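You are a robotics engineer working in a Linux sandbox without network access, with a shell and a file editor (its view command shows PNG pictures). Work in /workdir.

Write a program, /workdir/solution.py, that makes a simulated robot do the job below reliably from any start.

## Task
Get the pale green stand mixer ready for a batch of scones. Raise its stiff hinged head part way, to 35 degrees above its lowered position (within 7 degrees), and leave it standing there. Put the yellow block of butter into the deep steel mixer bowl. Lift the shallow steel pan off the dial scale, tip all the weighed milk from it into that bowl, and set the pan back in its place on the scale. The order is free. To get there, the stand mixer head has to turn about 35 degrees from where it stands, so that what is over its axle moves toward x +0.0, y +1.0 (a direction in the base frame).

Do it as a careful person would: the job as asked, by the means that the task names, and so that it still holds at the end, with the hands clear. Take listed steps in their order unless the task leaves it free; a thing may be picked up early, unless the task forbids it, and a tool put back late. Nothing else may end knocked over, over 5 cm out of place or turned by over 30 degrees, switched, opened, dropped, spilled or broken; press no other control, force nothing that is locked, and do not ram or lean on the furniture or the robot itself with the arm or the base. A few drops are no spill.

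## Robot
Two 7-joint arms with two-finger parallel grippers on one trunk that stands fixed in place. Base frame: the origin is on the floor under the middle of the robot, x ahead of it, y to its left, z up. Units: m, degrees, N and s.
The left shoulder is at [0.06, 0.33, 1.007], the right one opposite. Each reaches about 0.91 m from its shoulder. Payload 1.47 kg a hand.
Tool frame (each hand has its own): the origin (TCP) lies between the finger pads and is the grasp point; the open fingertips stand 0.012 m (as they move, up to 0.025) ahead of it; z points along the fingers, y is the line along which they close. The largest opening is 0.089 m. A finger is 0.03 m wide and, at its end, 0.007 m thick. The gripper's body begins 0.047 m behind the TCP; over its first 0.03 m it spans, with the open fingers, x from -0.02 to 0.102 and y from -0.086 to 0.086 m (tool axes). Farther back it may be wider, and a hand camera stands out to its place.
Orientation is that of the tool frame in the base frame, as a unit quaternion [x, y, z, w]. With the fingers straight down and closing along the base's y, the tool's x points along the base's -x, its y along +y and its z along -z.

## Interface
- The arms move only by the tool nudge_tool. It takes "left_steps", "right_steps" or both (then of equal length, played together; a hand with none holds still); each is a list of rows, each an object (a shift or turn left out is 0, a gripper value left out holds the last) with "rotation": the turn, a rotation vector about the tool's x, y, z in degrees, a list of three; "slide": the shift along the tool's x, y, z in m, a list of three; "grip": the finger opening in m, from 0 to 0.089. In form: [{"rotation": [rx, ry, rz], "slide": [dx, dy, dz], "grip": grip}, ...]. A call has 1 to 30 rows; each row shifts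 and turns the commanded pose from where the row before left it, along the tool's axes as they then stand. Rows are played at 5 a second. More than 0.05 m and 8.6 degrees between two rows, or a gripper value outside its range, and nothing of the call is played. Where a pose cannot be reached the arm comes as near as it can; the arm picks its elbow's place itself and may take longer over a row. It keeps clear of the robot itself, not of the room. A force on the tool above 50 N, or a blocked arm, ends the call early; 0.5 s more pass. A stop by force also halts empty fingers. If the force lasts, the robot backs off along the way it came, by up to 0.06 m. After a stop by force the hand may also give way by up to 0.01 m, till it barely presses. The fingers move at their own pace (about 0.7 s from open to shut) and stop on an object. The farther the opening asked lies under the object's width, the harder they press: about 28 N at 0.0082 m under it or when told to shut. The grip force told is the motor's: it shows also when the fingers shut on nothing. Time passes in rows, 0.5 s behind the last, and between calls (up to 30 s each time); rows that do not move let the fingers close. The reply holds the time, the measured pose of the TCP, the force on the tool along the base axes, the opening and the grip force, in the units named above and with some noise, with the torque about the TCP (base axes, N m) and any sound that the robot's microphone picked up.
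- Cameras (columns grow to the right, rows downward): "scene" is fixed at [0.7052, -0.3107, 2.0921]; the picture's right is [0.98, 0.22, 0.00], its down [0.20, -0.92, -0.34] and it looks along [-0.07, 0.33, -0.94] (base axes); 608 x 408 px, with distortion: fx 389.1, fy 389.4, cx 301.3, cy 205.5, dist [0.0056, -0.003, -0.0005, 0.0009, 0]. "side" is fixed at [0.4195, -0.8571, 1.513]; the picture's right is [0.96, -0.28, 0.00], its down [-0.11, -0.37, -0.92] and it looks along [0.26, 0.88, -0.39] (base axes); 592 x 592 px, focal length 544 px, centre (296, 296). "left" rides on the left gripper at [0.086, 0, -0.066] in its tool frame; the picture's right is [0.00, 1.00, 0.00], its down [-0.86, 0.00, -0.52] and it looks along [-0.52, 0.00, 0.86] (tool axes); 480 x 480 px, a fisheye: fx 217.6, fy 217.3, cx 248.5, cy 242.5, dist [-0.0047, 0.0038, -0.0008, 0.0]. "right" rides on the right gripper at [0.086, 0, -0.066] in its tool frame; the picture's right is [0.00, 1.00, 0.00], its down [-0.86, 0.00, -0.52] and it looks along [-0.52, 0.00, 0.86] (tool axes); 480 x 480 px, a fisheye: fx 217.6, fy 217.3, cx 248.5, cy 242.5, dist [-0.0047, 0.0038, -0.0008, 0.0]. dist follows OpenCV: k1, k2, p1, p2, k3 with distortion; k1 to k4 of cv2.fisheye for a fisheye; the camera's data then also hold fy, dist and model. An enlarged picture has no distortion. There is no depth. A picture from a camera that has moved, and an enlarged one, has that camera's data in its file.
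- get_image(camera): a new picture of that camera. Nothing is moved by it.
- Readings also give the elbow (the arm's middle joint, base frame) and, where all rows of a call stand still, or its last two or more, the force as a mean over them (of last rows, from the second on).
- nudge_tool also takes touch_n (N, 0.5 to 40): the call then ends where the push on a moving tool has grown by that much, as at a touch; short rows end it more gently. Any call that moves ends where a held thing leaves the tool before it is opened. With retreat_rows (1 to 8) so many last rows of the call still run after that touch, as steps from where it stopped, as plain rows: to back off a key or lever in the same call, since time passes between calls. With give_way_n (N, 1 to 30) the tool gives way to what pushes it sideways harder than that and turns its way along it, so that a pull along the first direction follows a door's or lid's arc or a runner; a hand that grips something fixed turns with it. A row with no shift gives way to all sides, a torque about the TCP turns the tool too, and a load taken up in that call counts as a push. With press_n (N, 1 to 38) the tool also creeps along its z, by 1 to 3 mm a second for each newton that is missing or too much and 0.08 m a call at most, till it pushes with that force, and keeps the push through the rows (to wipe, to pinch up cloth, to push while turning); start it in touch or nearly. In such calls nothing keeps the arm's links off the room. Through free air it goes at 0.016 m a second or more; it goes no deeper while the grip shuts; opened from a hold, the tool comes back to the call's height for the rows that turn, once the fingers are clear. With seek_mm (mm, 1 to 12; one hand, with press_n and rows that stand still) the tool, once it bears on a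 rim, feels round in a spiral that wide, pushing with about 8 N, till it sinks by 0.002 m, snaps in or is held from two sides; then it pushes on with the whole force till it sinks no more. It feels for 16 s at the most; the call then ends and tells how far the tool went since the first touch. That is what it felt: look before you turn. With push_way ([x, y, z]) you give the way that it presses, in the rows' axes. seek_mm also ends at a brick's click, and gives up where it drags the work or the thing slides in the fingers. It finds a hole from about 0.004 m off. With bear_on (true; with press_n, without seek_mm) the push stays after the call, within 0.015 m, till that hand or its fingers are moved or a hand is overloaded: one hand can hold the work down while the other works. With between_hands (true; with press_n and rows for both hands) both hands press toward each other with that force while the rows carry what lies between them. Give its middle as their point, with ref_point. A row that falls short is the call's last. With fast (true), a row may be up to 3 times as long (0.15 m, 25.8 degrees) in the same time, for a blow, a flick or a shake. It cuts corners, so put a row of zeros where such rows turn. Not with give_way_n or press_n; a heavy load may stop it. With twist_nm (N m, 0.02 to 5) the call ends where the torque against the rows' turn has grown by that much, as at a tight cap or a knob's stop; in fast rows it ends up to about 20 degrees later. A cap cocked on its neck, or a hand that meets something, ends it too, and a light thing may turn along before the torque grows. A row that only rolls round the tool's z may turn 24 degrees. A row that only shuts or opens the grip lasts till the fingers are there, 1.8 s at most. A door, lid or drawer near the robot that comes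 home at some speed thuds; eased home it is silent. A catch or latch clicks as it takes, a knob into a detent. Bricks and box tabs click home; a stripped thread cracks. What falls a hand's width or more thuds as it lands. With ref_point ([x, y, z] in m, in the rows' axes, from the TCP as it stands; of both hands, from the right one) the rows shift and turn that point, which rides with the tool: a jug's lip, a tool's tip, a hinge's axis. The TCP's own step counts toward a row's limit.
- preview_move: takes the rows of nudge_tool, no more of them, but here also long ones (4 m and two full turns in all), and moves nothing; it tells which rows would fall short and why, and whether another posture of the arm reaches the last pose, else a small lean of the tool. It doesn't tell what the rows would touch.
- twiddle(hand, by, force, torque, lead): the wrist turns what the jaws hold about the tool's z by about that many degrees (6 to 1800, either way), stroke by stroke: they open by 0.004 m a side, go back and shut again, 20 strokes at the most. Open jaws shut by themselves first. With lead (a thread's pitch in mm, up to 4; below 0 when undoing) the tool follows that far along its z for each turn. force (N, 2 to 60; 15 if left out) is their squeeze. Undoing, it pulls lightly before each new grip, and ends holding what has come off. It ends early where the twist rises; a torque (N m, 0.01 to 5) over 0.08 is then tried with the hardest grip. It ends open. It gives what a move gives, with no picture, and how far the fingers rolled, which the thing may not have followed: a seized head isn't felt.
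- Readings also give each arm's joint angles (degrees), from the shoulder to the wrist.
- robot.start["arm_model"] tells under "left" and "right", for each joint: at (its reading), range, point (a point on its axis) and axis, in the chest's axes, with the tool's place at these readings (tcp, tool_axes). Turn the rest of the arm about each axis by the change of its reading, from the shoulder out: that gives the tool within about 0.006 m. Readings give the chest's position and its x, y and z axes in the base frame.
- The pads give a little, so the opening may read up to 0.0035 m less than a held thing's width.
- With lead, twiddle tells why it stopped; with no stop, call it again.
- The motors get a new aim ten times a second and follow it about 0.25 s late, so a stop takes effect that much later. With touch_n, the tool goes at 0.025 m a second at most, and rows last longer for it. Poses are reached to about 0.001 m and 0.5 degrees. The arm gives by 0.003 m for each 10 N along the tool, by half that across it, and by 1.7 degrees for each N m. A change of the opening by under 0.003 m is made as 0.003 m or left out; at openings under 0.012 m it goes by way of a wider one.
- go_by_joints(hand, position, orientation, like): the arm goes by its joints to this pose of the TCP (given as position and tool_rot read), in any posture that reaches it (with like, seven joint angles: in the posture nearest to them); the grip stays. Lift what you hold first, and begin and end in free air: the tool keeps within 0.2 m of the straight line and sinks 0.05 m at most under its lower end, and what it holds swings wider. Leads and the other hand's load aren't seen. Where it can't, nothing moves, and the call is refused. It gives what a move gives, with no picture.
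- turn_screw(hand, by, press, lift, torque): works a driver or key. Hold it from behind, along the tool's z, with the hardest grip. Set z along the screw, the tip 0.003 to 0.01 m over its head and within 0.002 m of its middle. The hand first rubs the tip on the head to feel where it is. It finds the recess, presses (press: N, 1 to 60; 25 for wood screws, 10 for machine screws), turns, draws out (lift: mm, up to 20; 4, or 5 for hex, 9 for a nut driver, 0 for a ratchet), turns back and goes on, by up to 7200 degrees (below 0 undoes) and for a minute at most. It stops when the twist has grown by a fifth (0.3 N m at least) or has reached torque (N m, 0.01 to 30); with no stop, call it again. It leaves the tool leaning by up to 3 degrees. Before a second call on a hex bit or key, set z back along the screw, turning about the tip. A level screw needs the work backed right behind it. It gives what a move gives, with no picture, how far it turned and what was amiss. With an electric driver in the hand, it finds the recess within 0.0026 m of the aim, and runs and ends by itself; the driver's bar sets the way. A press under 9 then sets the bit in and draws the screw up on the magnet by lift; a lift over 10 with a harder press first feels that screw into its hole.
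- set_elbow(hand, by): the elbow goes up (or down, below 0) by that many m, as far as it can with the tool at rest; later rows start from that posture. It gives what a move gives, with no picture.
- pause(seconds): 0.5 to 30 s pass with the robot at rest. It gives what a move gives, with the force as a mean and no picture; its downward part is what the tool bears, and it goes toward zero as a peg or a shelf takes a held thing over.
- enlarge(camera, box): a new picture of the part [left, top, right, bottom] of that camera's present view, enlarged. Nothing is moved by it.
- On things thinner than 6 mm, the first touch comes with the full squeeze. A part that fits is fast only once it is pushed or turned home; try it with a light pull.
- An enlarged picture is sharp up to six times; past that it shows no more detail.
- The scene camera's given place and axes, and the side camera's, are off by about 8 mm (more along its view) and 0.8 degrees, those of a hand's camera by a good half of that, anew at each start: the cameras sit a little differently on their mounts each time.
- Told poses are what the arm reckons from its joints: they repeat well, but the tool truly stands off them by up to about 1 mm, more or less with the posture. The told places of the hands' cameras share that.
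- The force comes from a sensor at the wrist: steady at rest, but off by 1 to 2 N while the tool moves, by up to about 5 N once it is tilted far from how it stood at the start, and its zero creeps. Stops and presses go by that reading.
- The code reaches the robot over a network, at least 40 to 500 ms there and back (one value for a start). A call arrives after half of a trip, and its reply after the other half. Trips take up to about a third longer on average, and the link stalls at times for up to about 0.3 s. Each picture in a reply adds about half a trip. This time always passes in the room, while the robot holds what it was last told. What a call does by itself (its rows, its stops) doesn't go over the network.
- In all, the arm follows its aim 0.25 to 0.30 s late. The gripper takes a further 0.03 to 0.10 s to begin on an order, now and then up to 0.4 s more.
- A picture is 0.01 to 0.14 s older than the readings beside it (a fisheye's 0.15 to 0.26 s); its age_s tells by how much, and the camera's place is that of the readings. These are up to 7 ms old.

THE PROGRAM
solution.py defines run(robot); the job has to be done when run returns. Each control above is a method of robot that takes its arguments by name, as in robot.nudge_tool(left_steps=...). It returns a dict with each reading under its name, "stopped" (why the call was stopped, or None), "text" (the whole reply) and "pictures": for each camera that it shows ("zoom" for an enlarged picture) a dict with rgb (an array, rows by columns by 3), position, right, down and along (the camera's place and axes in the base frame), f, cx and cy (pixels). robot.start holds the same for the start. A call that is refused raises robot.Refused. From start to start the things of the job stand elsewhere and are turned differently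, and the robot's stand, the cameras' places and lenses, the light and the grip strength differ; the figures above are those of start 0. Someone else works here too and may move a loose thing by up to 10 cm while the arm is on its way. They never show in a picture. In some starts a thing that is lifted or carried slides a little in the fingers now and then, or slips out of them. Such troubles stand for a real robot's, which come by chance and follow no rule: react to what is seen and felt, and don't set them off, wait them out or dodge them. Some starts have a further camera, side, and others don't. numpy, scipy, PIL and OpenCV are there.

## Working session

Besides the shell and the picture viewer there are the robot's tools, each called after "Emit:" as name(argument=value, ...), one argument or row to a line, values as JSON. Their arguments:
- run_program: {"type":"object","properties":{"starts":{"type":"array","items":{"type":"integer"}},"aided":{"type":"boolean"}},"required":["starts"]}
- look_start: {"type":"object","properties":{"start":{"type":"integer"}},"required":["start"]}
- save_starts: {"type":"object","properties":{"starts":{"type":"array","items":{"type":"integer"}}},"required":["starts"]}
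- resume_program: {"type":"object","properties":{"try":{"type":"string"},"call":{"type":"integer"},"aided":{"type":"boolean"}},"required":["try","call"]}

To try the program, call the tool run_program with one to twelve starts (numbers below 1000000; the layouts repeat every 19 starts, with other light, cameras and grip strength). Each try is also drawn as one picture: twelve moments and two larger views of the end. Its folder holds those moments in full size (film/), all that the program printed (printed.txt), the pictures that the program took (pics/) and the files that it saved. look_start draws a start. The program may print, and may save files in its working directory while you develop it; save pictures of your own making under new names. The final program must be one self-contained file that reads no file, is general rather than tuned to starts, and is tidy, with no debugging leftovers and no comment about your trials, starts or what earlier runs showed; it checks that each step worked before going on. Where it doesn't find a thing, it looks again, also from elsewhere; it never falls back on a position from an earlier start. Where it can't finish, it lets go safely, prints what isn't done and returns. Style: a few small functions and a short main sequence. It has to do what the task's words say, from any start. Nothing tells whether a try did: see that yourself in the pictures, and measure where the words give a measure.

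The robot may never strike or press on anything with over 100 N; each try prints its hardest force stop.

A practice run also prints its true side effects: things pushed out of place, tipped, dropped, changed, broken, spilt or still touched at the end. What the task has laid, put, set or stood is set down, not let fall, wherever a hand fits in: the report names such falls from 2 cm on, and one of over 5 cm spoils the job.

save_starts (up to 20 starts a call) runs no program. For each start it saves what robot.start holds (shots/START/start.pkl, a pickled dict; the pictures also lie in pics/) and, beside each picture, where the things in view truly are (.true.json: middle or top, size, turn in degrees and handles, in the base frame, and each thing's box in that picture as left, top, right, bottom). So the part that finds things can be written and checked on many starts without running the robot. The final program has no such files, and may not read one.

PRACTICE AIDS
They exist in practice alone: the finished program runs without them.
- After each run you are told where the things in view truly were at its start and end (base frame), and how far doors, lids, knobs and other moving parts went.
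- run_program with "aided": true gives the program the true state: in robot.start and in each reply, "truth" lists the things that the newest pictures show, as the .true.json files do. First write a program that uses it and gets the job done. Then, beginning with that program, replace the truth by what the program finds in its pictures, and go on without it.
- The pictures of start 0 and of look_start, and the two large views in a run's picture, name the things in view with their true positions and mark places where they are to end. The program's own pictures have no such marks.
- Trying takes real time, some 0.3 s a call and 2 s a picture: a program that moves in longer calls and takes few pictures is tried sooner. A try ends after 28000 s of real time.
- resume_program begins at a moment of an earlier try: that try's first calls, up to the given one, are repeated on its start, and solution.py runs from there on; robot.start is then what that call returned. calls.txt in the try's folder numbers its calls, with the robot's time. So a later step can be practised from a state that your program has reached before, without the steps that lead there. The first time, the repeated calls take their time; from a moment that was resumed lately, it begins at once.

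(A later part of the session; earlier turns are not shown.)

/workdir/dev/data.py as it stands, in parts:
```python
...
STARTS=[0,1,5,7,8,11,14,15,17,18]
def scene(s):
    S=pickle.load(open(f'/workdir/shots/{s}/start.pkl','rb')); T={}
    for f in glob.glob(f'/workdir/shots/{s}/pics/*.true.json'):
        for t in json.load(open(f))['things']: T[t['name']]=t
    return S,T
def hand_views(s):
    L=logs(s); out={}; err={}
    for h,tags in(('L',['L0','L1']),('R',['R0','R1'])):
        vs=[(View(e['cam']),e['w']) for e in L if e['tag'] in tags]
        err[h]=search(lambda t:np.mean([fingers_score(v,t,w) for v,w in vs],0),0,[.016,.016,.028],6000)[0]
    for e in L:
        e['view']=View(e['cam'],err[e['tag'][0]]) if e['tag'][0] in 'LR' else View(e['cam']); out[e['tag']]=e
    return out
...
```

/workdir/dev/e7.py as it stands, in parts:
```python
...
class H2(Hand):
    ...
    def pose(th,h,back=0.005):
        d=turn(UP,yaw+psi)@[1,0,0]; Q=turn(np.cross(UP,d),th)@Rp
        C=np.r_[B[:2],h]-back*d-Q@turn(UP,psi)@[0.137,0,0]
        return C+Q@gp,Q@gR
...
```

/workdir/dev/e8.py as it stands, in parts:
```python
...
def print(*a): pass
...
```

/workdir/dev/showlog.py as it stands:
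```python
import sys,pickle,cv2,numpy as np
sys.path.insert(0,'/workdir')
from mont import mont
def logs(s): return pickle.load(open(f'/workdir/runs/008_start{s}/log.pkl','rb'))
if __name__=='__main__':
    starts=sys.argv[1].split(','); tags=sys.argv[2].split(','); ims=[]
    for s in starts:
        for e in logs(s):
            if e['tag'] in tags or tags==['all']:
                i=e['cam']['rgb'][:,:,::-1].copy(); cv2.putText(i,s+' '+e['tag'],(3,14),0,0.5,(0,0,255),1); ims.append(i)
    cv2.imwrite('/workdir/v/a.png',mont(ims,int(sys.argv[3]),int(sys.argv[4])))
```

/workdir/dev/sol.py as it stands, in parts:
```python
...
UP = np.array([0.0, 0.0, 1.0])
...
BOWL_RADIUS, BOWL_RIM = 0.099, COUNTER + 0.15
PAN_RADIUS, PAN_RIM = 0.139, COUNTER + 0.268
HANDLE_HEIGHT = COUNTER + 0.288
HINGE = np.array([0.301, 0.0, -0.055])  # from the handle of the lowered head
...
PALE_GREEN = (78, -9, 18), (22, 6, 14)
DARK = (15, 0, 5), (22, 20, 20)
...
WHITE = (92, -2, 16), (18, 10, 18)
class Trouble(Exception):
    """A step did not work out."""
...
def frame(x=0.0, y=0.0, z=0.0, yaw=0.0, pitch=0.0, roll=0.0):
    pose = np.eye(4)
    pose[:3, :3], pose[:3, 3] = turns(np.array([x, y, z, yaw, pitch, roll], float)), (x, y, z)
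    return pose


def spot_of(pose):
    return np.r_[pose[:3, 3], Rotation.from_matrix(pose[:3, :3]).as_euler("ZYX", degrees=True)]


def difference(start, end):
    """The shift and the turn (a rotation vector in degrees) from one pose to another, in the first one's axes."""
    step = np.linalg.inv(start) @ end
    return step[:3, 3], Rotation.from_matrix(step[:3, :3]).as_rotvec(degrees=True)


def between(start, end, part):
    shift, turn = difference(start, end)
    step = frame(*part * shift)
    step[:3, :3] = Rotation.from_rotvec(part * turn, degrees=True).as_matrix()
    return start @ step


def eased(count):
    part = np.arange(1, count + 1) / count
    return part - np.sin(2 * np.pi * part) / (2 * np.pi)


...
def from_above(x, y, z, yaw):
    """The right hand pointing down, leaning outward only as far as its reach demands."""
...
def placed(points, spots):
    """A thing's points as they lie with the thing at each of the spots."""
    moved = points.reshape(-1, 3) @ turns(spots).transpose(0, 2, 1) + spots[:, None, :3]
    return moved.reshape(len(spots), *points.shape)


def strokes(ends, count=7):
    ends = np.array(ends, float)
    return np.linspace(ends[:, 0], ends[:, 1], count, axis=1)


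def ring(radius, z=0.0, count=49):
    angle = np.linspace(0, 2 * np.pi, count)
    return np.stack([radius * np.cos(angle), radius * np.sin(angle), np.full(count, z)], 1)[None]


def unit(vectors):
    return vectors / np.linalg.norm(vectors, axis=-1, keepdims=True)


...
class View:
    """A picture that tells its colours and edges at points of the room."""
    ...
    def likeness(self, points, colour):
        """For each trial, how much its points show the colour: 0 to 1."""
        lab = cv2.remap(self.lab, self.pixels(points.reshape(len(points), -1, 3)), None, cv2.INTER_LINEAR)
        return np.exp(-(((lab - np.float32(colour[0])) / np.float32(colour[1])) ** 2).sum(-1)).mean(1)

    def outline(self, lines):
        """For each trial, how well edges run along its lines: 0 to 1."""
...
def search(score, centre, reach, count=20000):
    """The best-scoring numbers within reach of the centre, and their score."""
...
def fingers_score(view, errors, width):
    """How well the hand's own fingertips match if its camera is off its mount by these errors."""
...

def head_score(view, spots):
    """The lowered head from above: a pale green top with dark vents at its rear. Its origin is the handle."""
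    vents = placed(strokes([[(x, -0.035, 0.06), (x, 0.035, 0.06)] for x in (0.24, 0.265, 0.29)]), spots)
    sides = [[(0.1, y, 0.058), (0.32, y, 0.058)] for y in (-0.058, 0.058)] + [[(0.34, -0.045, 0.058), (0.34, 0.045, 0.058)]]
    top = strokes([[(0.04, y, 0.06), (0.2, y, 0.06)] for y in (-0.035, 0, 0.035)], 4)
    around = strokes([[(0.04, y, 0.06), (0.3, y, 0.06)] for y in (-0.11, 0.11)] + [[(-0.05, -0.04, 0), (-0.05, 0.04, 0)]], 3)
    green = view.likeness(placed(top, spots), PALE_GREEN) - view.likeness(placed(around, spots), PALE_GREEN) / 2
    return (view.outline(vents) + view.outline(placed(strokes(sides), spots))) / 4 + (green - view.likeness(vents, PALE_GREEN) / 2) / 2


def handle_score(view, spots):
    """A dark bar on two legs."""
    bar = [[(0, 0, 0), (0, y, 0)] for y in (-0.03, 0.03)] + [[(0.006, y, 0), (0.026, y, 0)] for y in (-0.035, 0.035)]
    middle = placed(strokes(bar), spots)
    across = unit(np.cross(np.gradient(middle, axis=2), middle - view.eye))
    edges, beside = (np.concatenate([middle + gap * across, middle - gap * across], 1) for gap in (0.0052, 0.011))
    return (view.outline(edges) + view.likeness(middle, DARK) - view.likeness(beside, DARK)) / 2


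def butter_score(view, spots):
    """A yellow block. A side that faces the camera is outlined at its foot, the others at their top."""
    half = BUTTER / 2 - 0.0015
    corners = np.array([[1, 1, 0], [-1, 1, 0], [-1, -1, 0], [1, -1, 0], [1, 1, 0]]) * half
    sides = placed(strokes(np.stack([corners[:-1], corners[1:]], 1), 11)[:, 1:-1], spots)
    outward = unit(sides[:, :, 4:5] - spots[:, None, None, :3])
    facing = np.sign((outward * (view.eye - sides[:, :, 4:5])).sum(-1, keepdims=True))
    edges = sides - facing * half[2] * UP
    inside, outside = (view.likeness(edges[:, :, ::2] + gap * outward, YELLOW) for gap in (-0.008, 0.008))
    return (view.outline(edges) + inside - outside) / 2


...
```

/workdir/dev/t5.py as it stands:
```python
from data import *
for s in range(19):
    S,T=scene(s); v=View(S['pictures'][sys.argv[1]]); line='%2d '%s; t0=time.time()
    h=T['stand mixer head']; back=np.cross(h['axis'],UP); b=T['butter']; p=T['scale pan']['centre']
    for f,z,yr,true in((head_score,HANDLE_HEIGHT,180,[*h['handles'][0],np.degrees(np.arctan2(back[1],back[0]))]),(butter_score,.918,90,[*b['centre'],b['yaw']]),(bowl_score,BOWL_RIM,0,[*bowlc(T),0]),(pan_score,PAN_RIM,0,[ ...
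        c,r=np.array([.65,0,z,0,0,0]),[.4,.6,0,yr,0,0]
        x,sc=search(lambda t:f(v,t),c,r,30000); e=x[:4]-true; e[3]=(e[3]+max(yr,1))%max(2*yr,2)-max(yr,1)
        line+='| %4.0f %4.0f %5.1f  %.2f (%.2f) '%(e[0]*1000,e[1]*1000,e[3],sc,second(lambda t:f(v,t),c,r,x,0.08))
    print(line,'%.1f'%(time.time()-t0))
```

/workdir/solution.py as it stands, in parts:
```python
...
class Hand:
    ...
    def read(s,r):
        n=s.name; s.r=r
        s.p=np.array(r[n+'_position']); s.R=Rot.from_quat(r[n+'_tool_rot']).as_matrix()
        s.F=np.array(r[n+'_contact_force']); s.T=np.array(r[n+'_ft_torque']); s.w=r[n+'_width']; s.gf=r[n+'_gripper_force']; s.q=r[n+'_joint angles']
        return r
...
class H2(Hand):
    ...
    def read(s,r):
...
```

View /workdir/v/a.png

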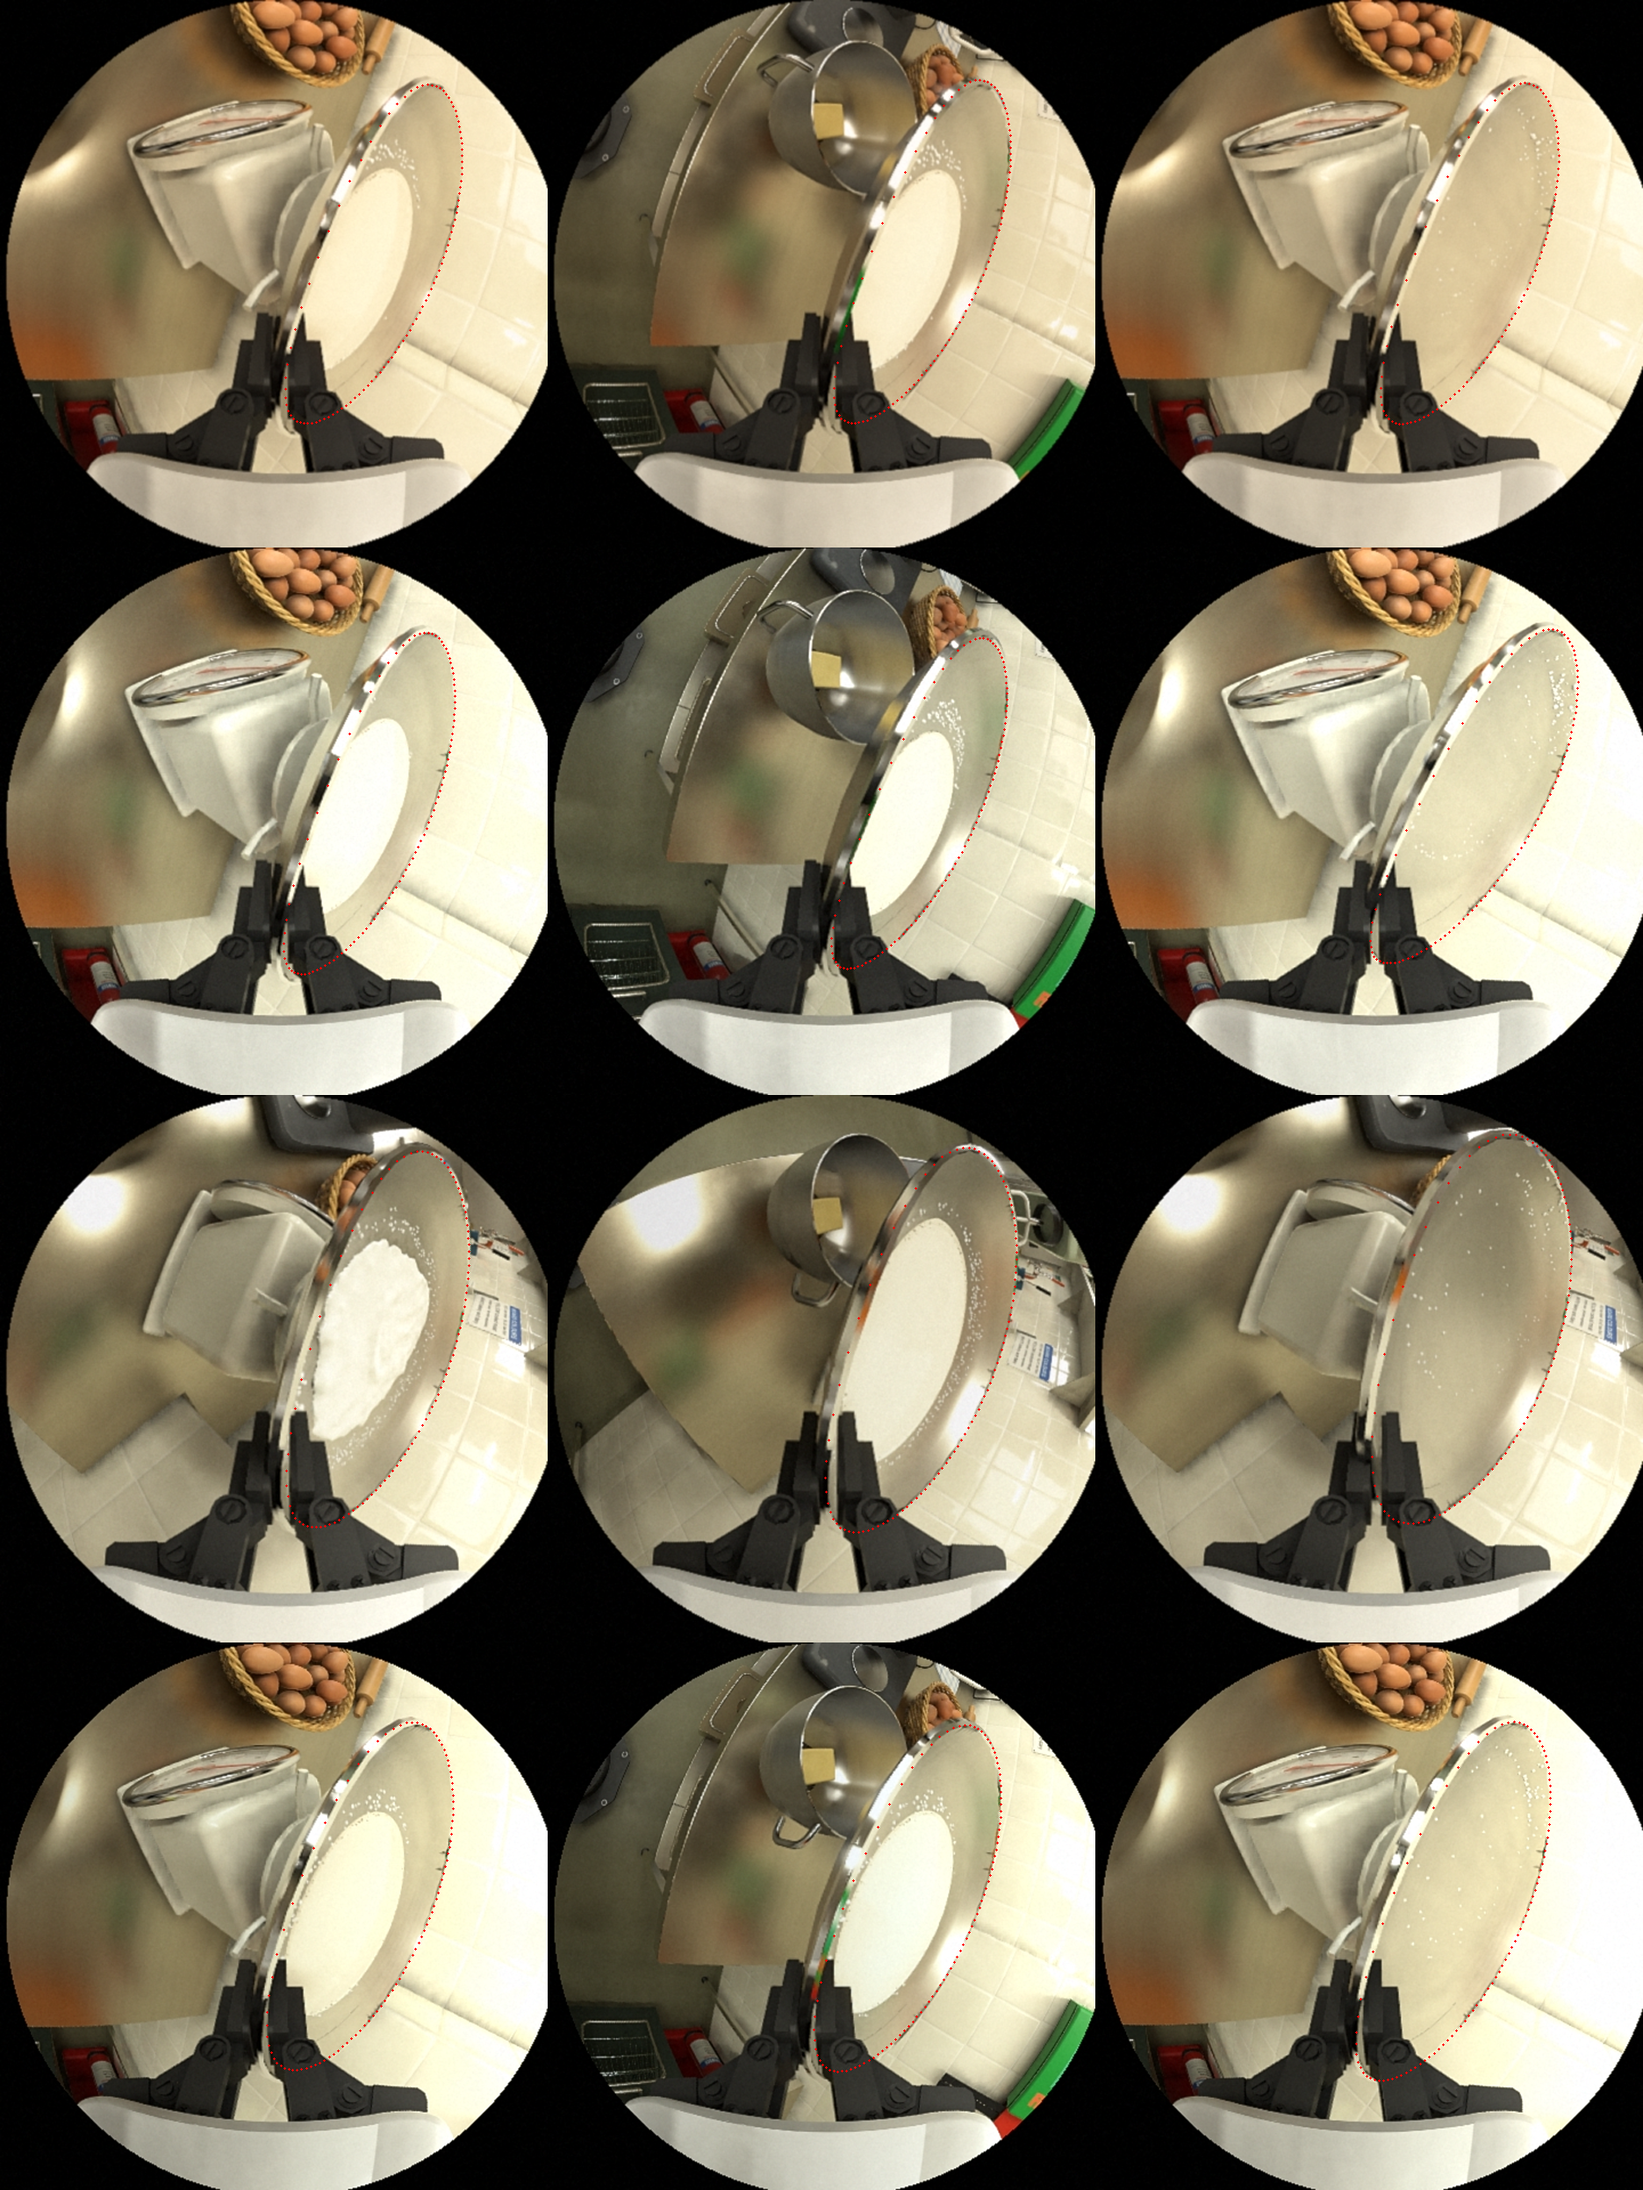

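```bash
cd /workdir && cat > dev/t9.py <<'E'
from data import *
for s in (0,4,11,15):
    S,T=scene(s); v=View(S['pictures']['scene'])
    c,r=np.array([.65,0,HANDLE_HEIGHT,0,0,0]),[.4,.6,0,180,0,0]
    x,sc=search(lambda t:head_score(v,t),c,r,30000)
    y,s2=search(lambda t:head_score(v,t)-(np.linalg.norm(t[:,:2]-x[:2],axis=1)<.08),c,r,30000); print(x*[1000,1000,0,1,0,0],sc,y*[1000,1000,0,1,0,0],s2)
VS={s:hand_views(s) for s in STARTS}
models={'139':[(.139,0)],'136':[(.136,0)],'135':[(.135,0)],'136+':[(.136,0),(.139,-.004)],'135+':[(.135,0),(.1385,-.003)],'137-':[(.137,-.001)]}
for name,m in models.items():
    lines=np.concatenate([ring(r,z) for r,z in m]); f=lambda v,t:.75*v.outline(placed(lines,t))+v.likeness(placed(ring(0.06, -0.03, 13),t),WHITE)/4
    print(name)
    for tag in('Rp0','Rp1','Rp2','Rp8','Rp3','Rp7'):
        E=[]
        for s in STARTS:
            V=VS[s]; p=V[tag]['truth']['scale pan']; true=np.array([*p['centre'][:2],p['centre'][2]+.021,0,0,0])
            x,sc=search(lambda t:f(V[tag]['view'],t),true,[.02,.02,.015,0,8*(tag in'Rp3Rp7'),8*(tag in'Rp3Rp7')],3000); E.append([*(x-true)[:3]*1000,np.hypot(*x[4:])-p['tilt'],sc*100])
        print('  ',tag,np.mean(E,0),np.std(E,0))
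E
python3 dev/t9.py
```

```text
[544.1 128.9   0.   89.8   0.    0. ] 0.74972427 [516.  368.1   0.  -78.2   0.    0. ] 0.60443866
[540.6 165.7   0.   89.6   0.    0. ] 0.72485924 [562.6 408.2   0.  -89.5   0.    0. ] 0.60936445
[700.8 220.6   0.   45.    0.    0. ] 0.75191396 [ 877.   405.7    0.  -132.1    0.     0. ] 0.6180024
[535.8 114.4   0.   88.5   0.    0. ] 0.63272876 [537.2 384.6   0.  -89.8   0.    0. ] 0.61631095
139
   Rp0 [-1.3 -0.9 -0.5  0.  59.2] [1.4 1.8 2.4 0.  2.8]
   Rp1 [ 1.9  0.1 -2.7  0.  52.5] [1.3 1.4 2.2 0.  5.6]
   Rp2 [ 2.7  0.6 -2.   0.  49.6] [1.2 1.5 2.1 0.  3.7]
   Rp8 [ 1.6 -0.5 -0.8 -0.1 42.5] [0.9 1.7 3.1 0.3 6.3]
   Rp3 [ 8.   4.4 -2.9  0.2 51.5] [1.9 1.3 1.8 0.5 4.2]
   Rp7 [ 5.8  2.8 -2.4 -0.1 45.1] [3.6 2.4 2.  0.7 6.2]
136
   Rp0 [-6.8 -1.9  3.4  0.  59.2] [1.4 1.8 2.2 0.  2.8]
   Rp1 [-3.1 -0.6 -0.9  0.  52.5] [1.2 1.4 2.1 0.  5.6]
   Rp2 [-1.6  0.5 -1.1  0.  49.4] [1.  1.4 2.1 0.  3.8]
   Rp8 [-4.1 -1.5  1.6 -0.1 42.4] [0.8 1.8 3.  0.3 6.2]
   Rp3 [ 3.6  4.2 -2.   0.1 51.5] [1.7 1.3 1.7 0.5 4.2]
   Rp7 [ 3.   4.2 -1.7 -0.  45.1] [3.5 3.5 1.8 0.6 6.3]
135
   Rp0 [-8.6 -2.2  4.8  0.  59.2] [1.5 1.7 2.2 0.  2.8]
   Rp1 [-4.8 -0.8 -0.3  0.  52.5] [1.1 1.4 2.1 0.  5.6]
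   Rp2 [-3.   0.5 -0.8  0.  49.3] [1.1 1.2 2.  0.  3.8]
   Rp8 [-5.9 -1.8  2.4 -0.1 42.4] [0.8 1.8 2.9 0.3 6.2]
   Rp3 [ 0.7  3.1 -1.3  0.1 51.4] [3.8 4.  1.6 0.5 4.1]
   Rp7 [ 1.2  4.  -1.4 -0.  45.1] [3.3 3.5 1.7 0.6 6.3]
136+
   Rp0 [-2.7 -0.6  2.6  0.  55.9] [1.3 1.6 2.5 0.  2.7]
   Rp1 [-1.8 -0.1 -0.4  0.  48.6] [1.  1.4 1.9 0.  5.5]
   Rp2 [-0.7  0.7 -0.2  0.  45.5] [2.  1.3 2.1 0.  3.8]
   Rp8 [-2.5 -0.8  1.5 -0.1 39.1] [1.  1.6 2.8 0.3 6.3]
   Rp3 [ 3.9  4.7 -1.3  0.2 46.2] [2.2 2.4 2.  0.4 3.8]
   Rp7 [ 4.9  5.3 -1.2  0.2 40.5] [5.5 3.9 2.4 0.6 6.8]
135+
   Rp0 [-3.9 -0.9  3.1  0.  56. ] [1.2 1.7 2.4 0.  2.8]
   Rp1 [-2.8 -0.6  0.1  0.  49.1] [1.4 1.7 2.2 0.  5.5]
   Rp2 [-2.   0.8 -0.2  0.  46.1] [1.7 1.6 2.1 0.  3.9]
   Rp8 [-4.2 -1.4  2.2 -0.1 39.3] [1.2 1.6 2.7 0.3 6.4]
   Rp3 [ 1.8  3.8 -1.   0.2 47.5] [4.4 4.7 1.9 0.6 3.9]
   Rp7 [ 3.7  5.1 -1.2  0.2 41.8] [5.3 4.  2.4 0.6 6.7]
137-
   Rp0 [-5.  -1.5  3.2  0.  59.2] [1.4 1.8 2.3 0.  2.9]
   Rp1 [-1.4 -0.3 -0.5  0.  52.5] [1.2 1.4 2.1 0.  5.5]
   Rp2 [-0.2  0.5 -0.4  0.  49.6] [1.1 1.5 2.1 0.  3.7]
   Rp8 [-2.2 -1.2  1.8 -0.1 42.4] [0.8 1.7 3.  0.3 6.2]
   Rp3 [ 5.1  4.2 -1.3  0.2 51.2] [1.9 1.3 1.8 0.5 4. ]
   Rp7 [ 3.8  3.9 -0.8 -0.  45.1] [3.8 3.8 1.7 0.7 6.3]
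```

```bash
cd /workdir && python3 - <<'E'
import re
s=open('dev/sol.py').read()
a=s.index('def head_score'); b=s.index('def handle_score')
s=s[:a]+'''def head_score(view, spots):
    """The lowered head from above: a pale green top with dark vents at its rear. Its origin is the handle."""
    vents = placed(strokes([[(x, -0.035, 0.06), (x, 0.035, 0.06)] for x in (0.24, 0.265, 0.29)]), spots)
    sides = placed(strokes([[(0.1, y, 0.058), (0.32, y, 0.058)] for y in (-0.058, 0.058)]), spots)
    top = placed(strokes([[(0.05, y, 0.06), (0.325, y, 0.06)] for y in (-0.048, 0.048)]), spots)
    ends = placed(strokes([[(x, -0.03, 0.06), (x, 0.03, 0.06)] for x in (0.05, 0.12, 0.21, 0.325)], 3), spots)
    green = (view.likeness(top, PALE_GREEN) + view.likeness(ends, PALE_GREEN) - view.likeness(vents, PALE_GREEN)) / 2
    return (view.outline(vents) + view.outline(sides)) / 4 + green / 2


'''+s[b:]
s=s.replace("PAN_RADIUS, PAN_RIM = 0.139,","PAN_RADIUS, PAN_RIM = 0.1375,")
s+='''

# ---------------------------------------------------------------- moving

class Hand:
    """One arm with its fingers and its camera."""

    def __init__(self, robot, side):
        self.robot, self.side, self.finger_views = robot, side, []
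        self.note(robot.start)
        self.aim = self.home = self.pose
        self.calibrate(robot.start["pictures"][side])

    def note(self, reply):
        self.pose = frame(*reply[self.side + "_position"])
        self.pose[:3, :3] = Rotation.from_quat(reply[self.side + "_tool_rot"]).as_matrix()
        self.width, self.squeeze = reply[self.side + "_width"], reply[self.side + "_gripper_force"]
        self.load = -reply[self.side + "_contact_force"][2]

    def calibrate(self, picture):
        """Work out how far the camera sits off its mount from where it shows the fingers."""
        self.finger_views.append((View(picture), self.width))
        self.lens_error, _ = search(lambda errors: sum(fingers_score(view, errors, width) for view, width in self.finger_views),
                                    0, (0.018, 0.018, 0.03), 8000)

    def rest(self, seconds=0.5):
        self.note(self.robot.pause(seconds=seconds))

    def look(self):
        self.rest()
        picture = self.robot.get_image(camera=self.side)["pictures"][self.side]
        if len(self.finger_views) < 3 and self.squeeze < 1:
            self.calibrate(picture)
        return View(picture, self.lens_error)

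    def play(self, rows, **limits):
        reply = self.robot.nudge_tool(**{self.side + "_steps": rows}, **limits)
        self.note(reply)
        if reply["stopped"]:
            self.aim = self.pose
        return reply["stopped"]

    def grip(self, width):
        self.play([{"grip": float(width)}, {}, {}])

    def rows(self, poses):
        way = [self.aim]
        for end in poses:
            shift, turn = difference(way[-1], end)
            count = int(max(np.linalg.norm(shift) / 0.04, np.linalg.norm(turn) / 8)) + 1
            way += [between(way[-1], end, (row + 1) / count) for row in range(count)]
        steps = [difference(start, end) for start, end in zip(way, way[1:])]
        return [{"slide": shift.tolist(), "rotation": turn.tolist()} for shift, turn in steps]

    def move(self, *poses, **limits):
        """Go through the poses. With touch_n, tell whether a touch ended the move."""
        rows = self.rows(poses)
        for first in range(0, len(rows), 30):
            stopped = self.play(rows[first:first + 30], **limits)
            if stopped and not limits:
                raise Trouble(stopped)
            if stopped:
                return True
        self.aim = poses[-1]
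        shift, turn = difference(self.pose, self.aim)
        if np.linalg.norm(shift) > 0.008 or np.linalg.norm(turn) > 3:
            raise Trouble(f"the {self.side} arm cannot reach that far")
        self.aim = self.pose
        return False

    def glide(self, end):
        """Go straight to a pose, starting and stopping gently."""
        shift, turn = difference(self.aim, end)
        count = int(max(np.linalg.norm(shift) / 0.022, np.linalg.norm(turn) / 5)) + 5
        self.move(*[between(self.aim, end, part) for part in eased(count)])
'''
open('dev/sol.py','w').write(s)
E
python3 dev/t5.py scene | cut -c1-36
cat > dev/x1.py <<'E'


def run(robot):
    out=open('out.txt','w')
    R=Hand(robot,'right')
    R.glide(from_above(.42,-.3,1.2,90)); R.glide(from_above(.42,-.3,1.2,0))
    for x,y in((.72,-.33),(.6,-.33),(.48,-.32),(.36,-.1),(.4,-.35),(.7,-.15)):
        for yaw in (-180,-160,-140,-120,-100,-80,100,120,140,160,180):
            way=[from_above(.42,-.3,1.2,yaw/2),from_above(.42,-.3,1.2,yaw),from_above(x,y,1.1,yaw),from_above(x,y,.98,yaw),from_above(x,y,.926,yaw)]
            way=[R.aim]+way
            rows=[dict(slide=s.tolist(),rotation=t.tolist()) for s,t in (difference(a,b) for a,b in zip(way,way[1:]))]
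            r=robot.preview_move(right_steps=rows)
            if 'every row' not in r['text']: print(x,y,yaw,r['text'][:330].replace('\n',' '),file=out,flush=True)
    print(list(r),file=out,flush=True)
E
cat dev/sol.py dev/x1.py > solution.py
```

```text
 0 |    0  -26   0.0  0.80 (0.49) | 
 1 |    0    1  -0.4  0.73 (0.42) | 
 2 |   10  -15   0.5  0.84 (0.47) | 
 3 |   18   -3   0.7  0.76 (0.41) | 
 4 |   -5   12  -0.7  0.81 (0.48) | 
 5 |   12  -21   0.3  0.69 (0.47) | 
 6 |  -16    7  -0.2  0.78 (0.51) | 
 7 |  -15   31   0.8  0.76 (0.44) | 
 8 |  -16    9   1.6  0.76 (0.46) | 
 9 |   12    7   1.0  0.58 (0.40) | 
10 |  -14   19   0.1  0.71 (0.38) | 
11 |   -3    0   0.6  0.82 (0.54) | 
12 |   -9   -6  -0.6  0.71 (0.44) | 
13 |   -4    6  -0.9  0.70 (0.45) | 
14 |  -12   -4   0.1  0.65 (0.41) | 
15 |   -8   -2  -1.5  0.61 (0.52) | 
16 |  -12  -24   1.1  0.74 (0.43) | 
17 |   -0    4  -0.3  0.76 (0.42) | 
18 |    6  -12  -0.0  0.75 (0.44) | 
```

Emit:
run_program(
  starts=[0],
  aided=true,
)

```text
start 0: the program ran to its end; ended at 15 s after 68 calls; force stops 0; side effects: none; picture: runs/010_start0/film.png
truly, at the start (base frame, m): stand mixer head middle [0.544, 0.33, 1.186], turned to -0.0 degrees (shut 0.0, open 50.0); butter middle [0.726, -0.314, 0.918], turned 32.0 degrees; mixer bowl middle [0.528, 0.027, 0.975], turned -178.0 degrees; scale pan middle [0.872, -0.038, 1.147], turned -180.0 degrees; stand mixer speed dial middle [0.617, 0.405, 1.189], turned to 0.0 degrees (shut 0.0, open 120.0); stand mixer beater middle [0.545, 0.25, 1.032], turned to 0.0 degrees (shut 0.0, open 180.0); stand mixer middle [0.545, 0.32, 1.013], turned 0.0 degrees
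truly, at the end (base frame, m): stand mixer head middle [0.544, 0.33, 1.186], turned to -0.0 degrees (shut 0.0, open 50.0); butter middle [0.726, -0.314, 0.918], turned 32.0 degrees; mixer bowl middle [0.528, 0.027, 0.975], turned -178.0 degrees; scale pan middle [0.872, -0.038, 1.147], turned -180.0 degrees; stand mixer speed dial middle [0.617, 0.405, 1.189], turned to 0.0 degrees (shut 0.0, open 120.0); stand mixer beater middle [0.545, 0.25, 1.032], turned to 0.0 degrees (shut 0.0, open 180.0); stand mixer middle [0.545, 0.32, 1.013], turned 0.0 degrees
truly, parts that move: stand mixer head turns from 0 (shut) to 50 (open) degrees: -0 at the start, -0 to -0 on the way, -0 at the end; stand mixer speed dial turns from 0 (shut) to 120 (open) degrees: 0 at the start, 0 to 0 on the way, 0 at the end; stand mixer beater turns from 0 (shut) to 180 (open) degrees: 0 at the start, 0 to 0 on the way, 0 at the end
```

```bash
cd /workdir && cut -c1-300 runs/010*/out.txt
```

```text
['stopped', 'text', 'every row is in reach', 'truth', 'pictures']
```

```bash
cd /workdir && cat > dev/t10.py <<'E'
from data import *
for s in STARTS:
    V=hand_views(s); h=scene(s)[1]['stand mixer head']; back=np.cross(h['axis'],UP); H=np.array([*h['handles'][0],np.degrees(np.arctan2(back[1],back[0])),0,0])
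    out=[]
    for tag in('L1','L2'):
        x,sc=search(lambda t:handle_score(V[tag]['view'],t),H+[.01,.01,0,0,0,0],[.06,.06,.006,0,0,0]); out+= [(x-H)[:3]*1000,round(float(sc),2)]
    def swung(a):
        hinge=frame(*H)@frame(*HINGE); return np.array([spot_of(hinge@frame(pitch=t)@frame(*-HINGE)) for t in a])
    a=np.arange(-5,55,.25); sc=handle_score(V['L4']['view'],swung(a))
    print(s,*out,a[sc.argmax()],round(float(sc.max()),2),round(float(sc[abs(a-a[sc.argmax()])>4].max()),2),V['L4']['truth']['stand mixer head']['now'])
E
python3 dev/t10.py
```

```text
0 [ 1.6  3.1 -1.9] 0.69 [14.2 21.3 -1.7] 0.78 35.25 0.79 0.16 35.3
1 [ 2.3  4.5 -3.1] 0.66 [ 8.5 13.  -0.7] 0.78 34.25 0.79 0.18 34.3
5 [ 2.3  5.8 -3.8] 0.67 [15.1 22.5 -1.9] 0.81 34.75 0.76 0.13 34.9
7 [ 1.3  4.6 -3.2] 0.68 [12.1 16.8 -1.2] 0.78 35.0 0.79 0.16 35.1
8 [ 0.5  5.2 -2. ] 0.68 [15.3 26.6 -0.9] 0.81 34.75 0.78 0.13 34.7
11 [ 1.5  1.4 -2.1] 0.66 [19.4  3.1 -1.1] 0.78 34.5 0.79 0.13 34.7
14 [ 0.7  3.2 -1.4] 0.63 [12.2 17.9 -0.6] 0.71 35.0 0.8 0.13 34.9
15 [ 5.5 14.5 -4.5] 0.69 [14.2 24.4 -0.3] 0.79 34.75 0.77 0.13 34.8
17 [ 0.6  4.9 -1.5] 0.68 [11.6 18.6 -0.6] 0.77 34.75 0.8 0.12 34.6
18 [ 0.5  5.2 -1.2] 0.66 [12.8 21.6 -0.6] 0.79 35.0 0.78 0.15 34.8
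```

```bash
cd /workdir && python3 - <<'E'
s=open('dev/sol.py').read()
a=s.index('def handle_score'); b=s.index('def butter_score')
s=s[:a]+'''def handle_score(view, spots):
    """A dark bar on two legs."""
    bar = [[(0, 0, 0), (0, y, 0)] for y in (-0.03, 0.03)] + [[(0.006, y, 0), (0.026, y, 0)] for y in (-0.035, 0.035)]
    middle = placed(strokes(bar), spots)
    across = unit(np.cross(np.gradient(middle, axis=2), middle - view.eye))
    edges, beside = (np.concatenate([middle + gap * across, middle - gap * across], 1) for gap in (0.0052, 0.011))
    ends = placed(strokes([[(x, y, -0.002), (x, y, 0.002)] for x, y in ((0.002, -0.039), (0.027, 0.039))], 3), spots)
    return 0.4 * view.outline(edges) + 0.1 * view.outline(ends) + (view.likeness(middle, DARK) - view.likeness(beside, DARK)) / 2


'''+s[b:]
open('dev/sol.py','w').write(s)
E
python3 dev/t10.py; sed -i 's/0.4 \* view.outline(edges) + 0.1 \* view.outline(ends)/0.3 * view.outline(edges) + 0.2 * view.outline(ends)/' dev/sol.py;  python3 dev/t10.py
```

```text
0 [ 1.5  2.3 -1.9] 0.69 [13.1 19.  -1.8] 0.71 35.25 0.75 0.13 35.3
1 [ 2.   2.7 -2.9] 0.67 [ 2.3  4.6 -0.5] 0.73 34.25 0.77 0.15 34.3
5 [ 1.4  2.7 -3.2] 0.66 [13.5 19.9 -2. ] 0.74 34.75 0.75 0.08 34.9
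7 [ 1.1  2.5 -3.1] 0.68 [11.9 16.8 -1.3] 0.72 35.0 0.75 0.12 35.1
8 [-0.1  3.  -1.6] 0.67 [12.2 20.5 -1.1] 0.74 34.75 0.75 0.1 34.7
11 [ 1.   0.3 -2.1] 0.66 [20.1  3.3 -1.1] 0.71 34.5 0.77 0.11 34.7
14 [ 2.   4.1 -1.9] 0.62 [ 1.5  3.8 -0.8] 0.65 35.0 0.77 0.11 34.9
15 [ 1.5  6.4 -2.9] 0.69 [10.6 18.1 -0.3] 0.73 34.75 0.73 0.08 34.8
17 [ 0.3  3.2 -1.4] 0.68 [11.8 19.5 -0.6] 0.71 34.75 0.76 0.09 34.6
18 [ 1.5  5.3 -1.5] 0.66 [12.6 21.6 -0.6] 0.73 35.0 0.74 0.11 34.8
0 [ 0.9  0.4 -1.6] 0.69 [ 1.6  2.4 -2.5] 0.7 35.25 0.71 0.1 35.3
1 [ 2.5  3.  -3.4] 0.67 [ 1.3  2.7 -0.6] 0.72 34.25 0.75 0.14 34.3
5 [ 1.2  2.2 -3.2] 0.67 [ 1.9  5.1 -2.3] 0.71 34.75 0.73 0.06 34.9
7 [ 0.9  2.  -3.1] 0.68 [ 1.7  3.  -1.7] 0.69 35.0 0.72 0.09 35.1
8 [-0.2  2.5 -1.6] 0.68 [ 1.6  4.5 -1.5] 0.72 34.75 0.72 0.08 34.7
11 [ 1.6  0.1 -2.4] 0.66 [ 2.2  0.5 -1.5] 0.7 34.5 0.74 0.09 34.7
14 [ 1.8  3.5 -1.9] 0.62 [ 1.6  4.2 -1. ] 0.64 35.0 0.74 0.08 34.9
15 [ 0.9  5.  -2.7] 0.69 [ 0.4  2.2 -1.5] 0.7 34.75 0.69 0.07 34.8
17 [ 0.3  2.5 -1.4] 0.68 [ 0.8  4.  -1. ] 0.69 34.75 0.73 0.06 34.6
18 [ 1.1  4.1 -1.3] 0.65 [ 1.8  5.7 -1.3] 0.7 35.0 0.71 0.07 34.8
```

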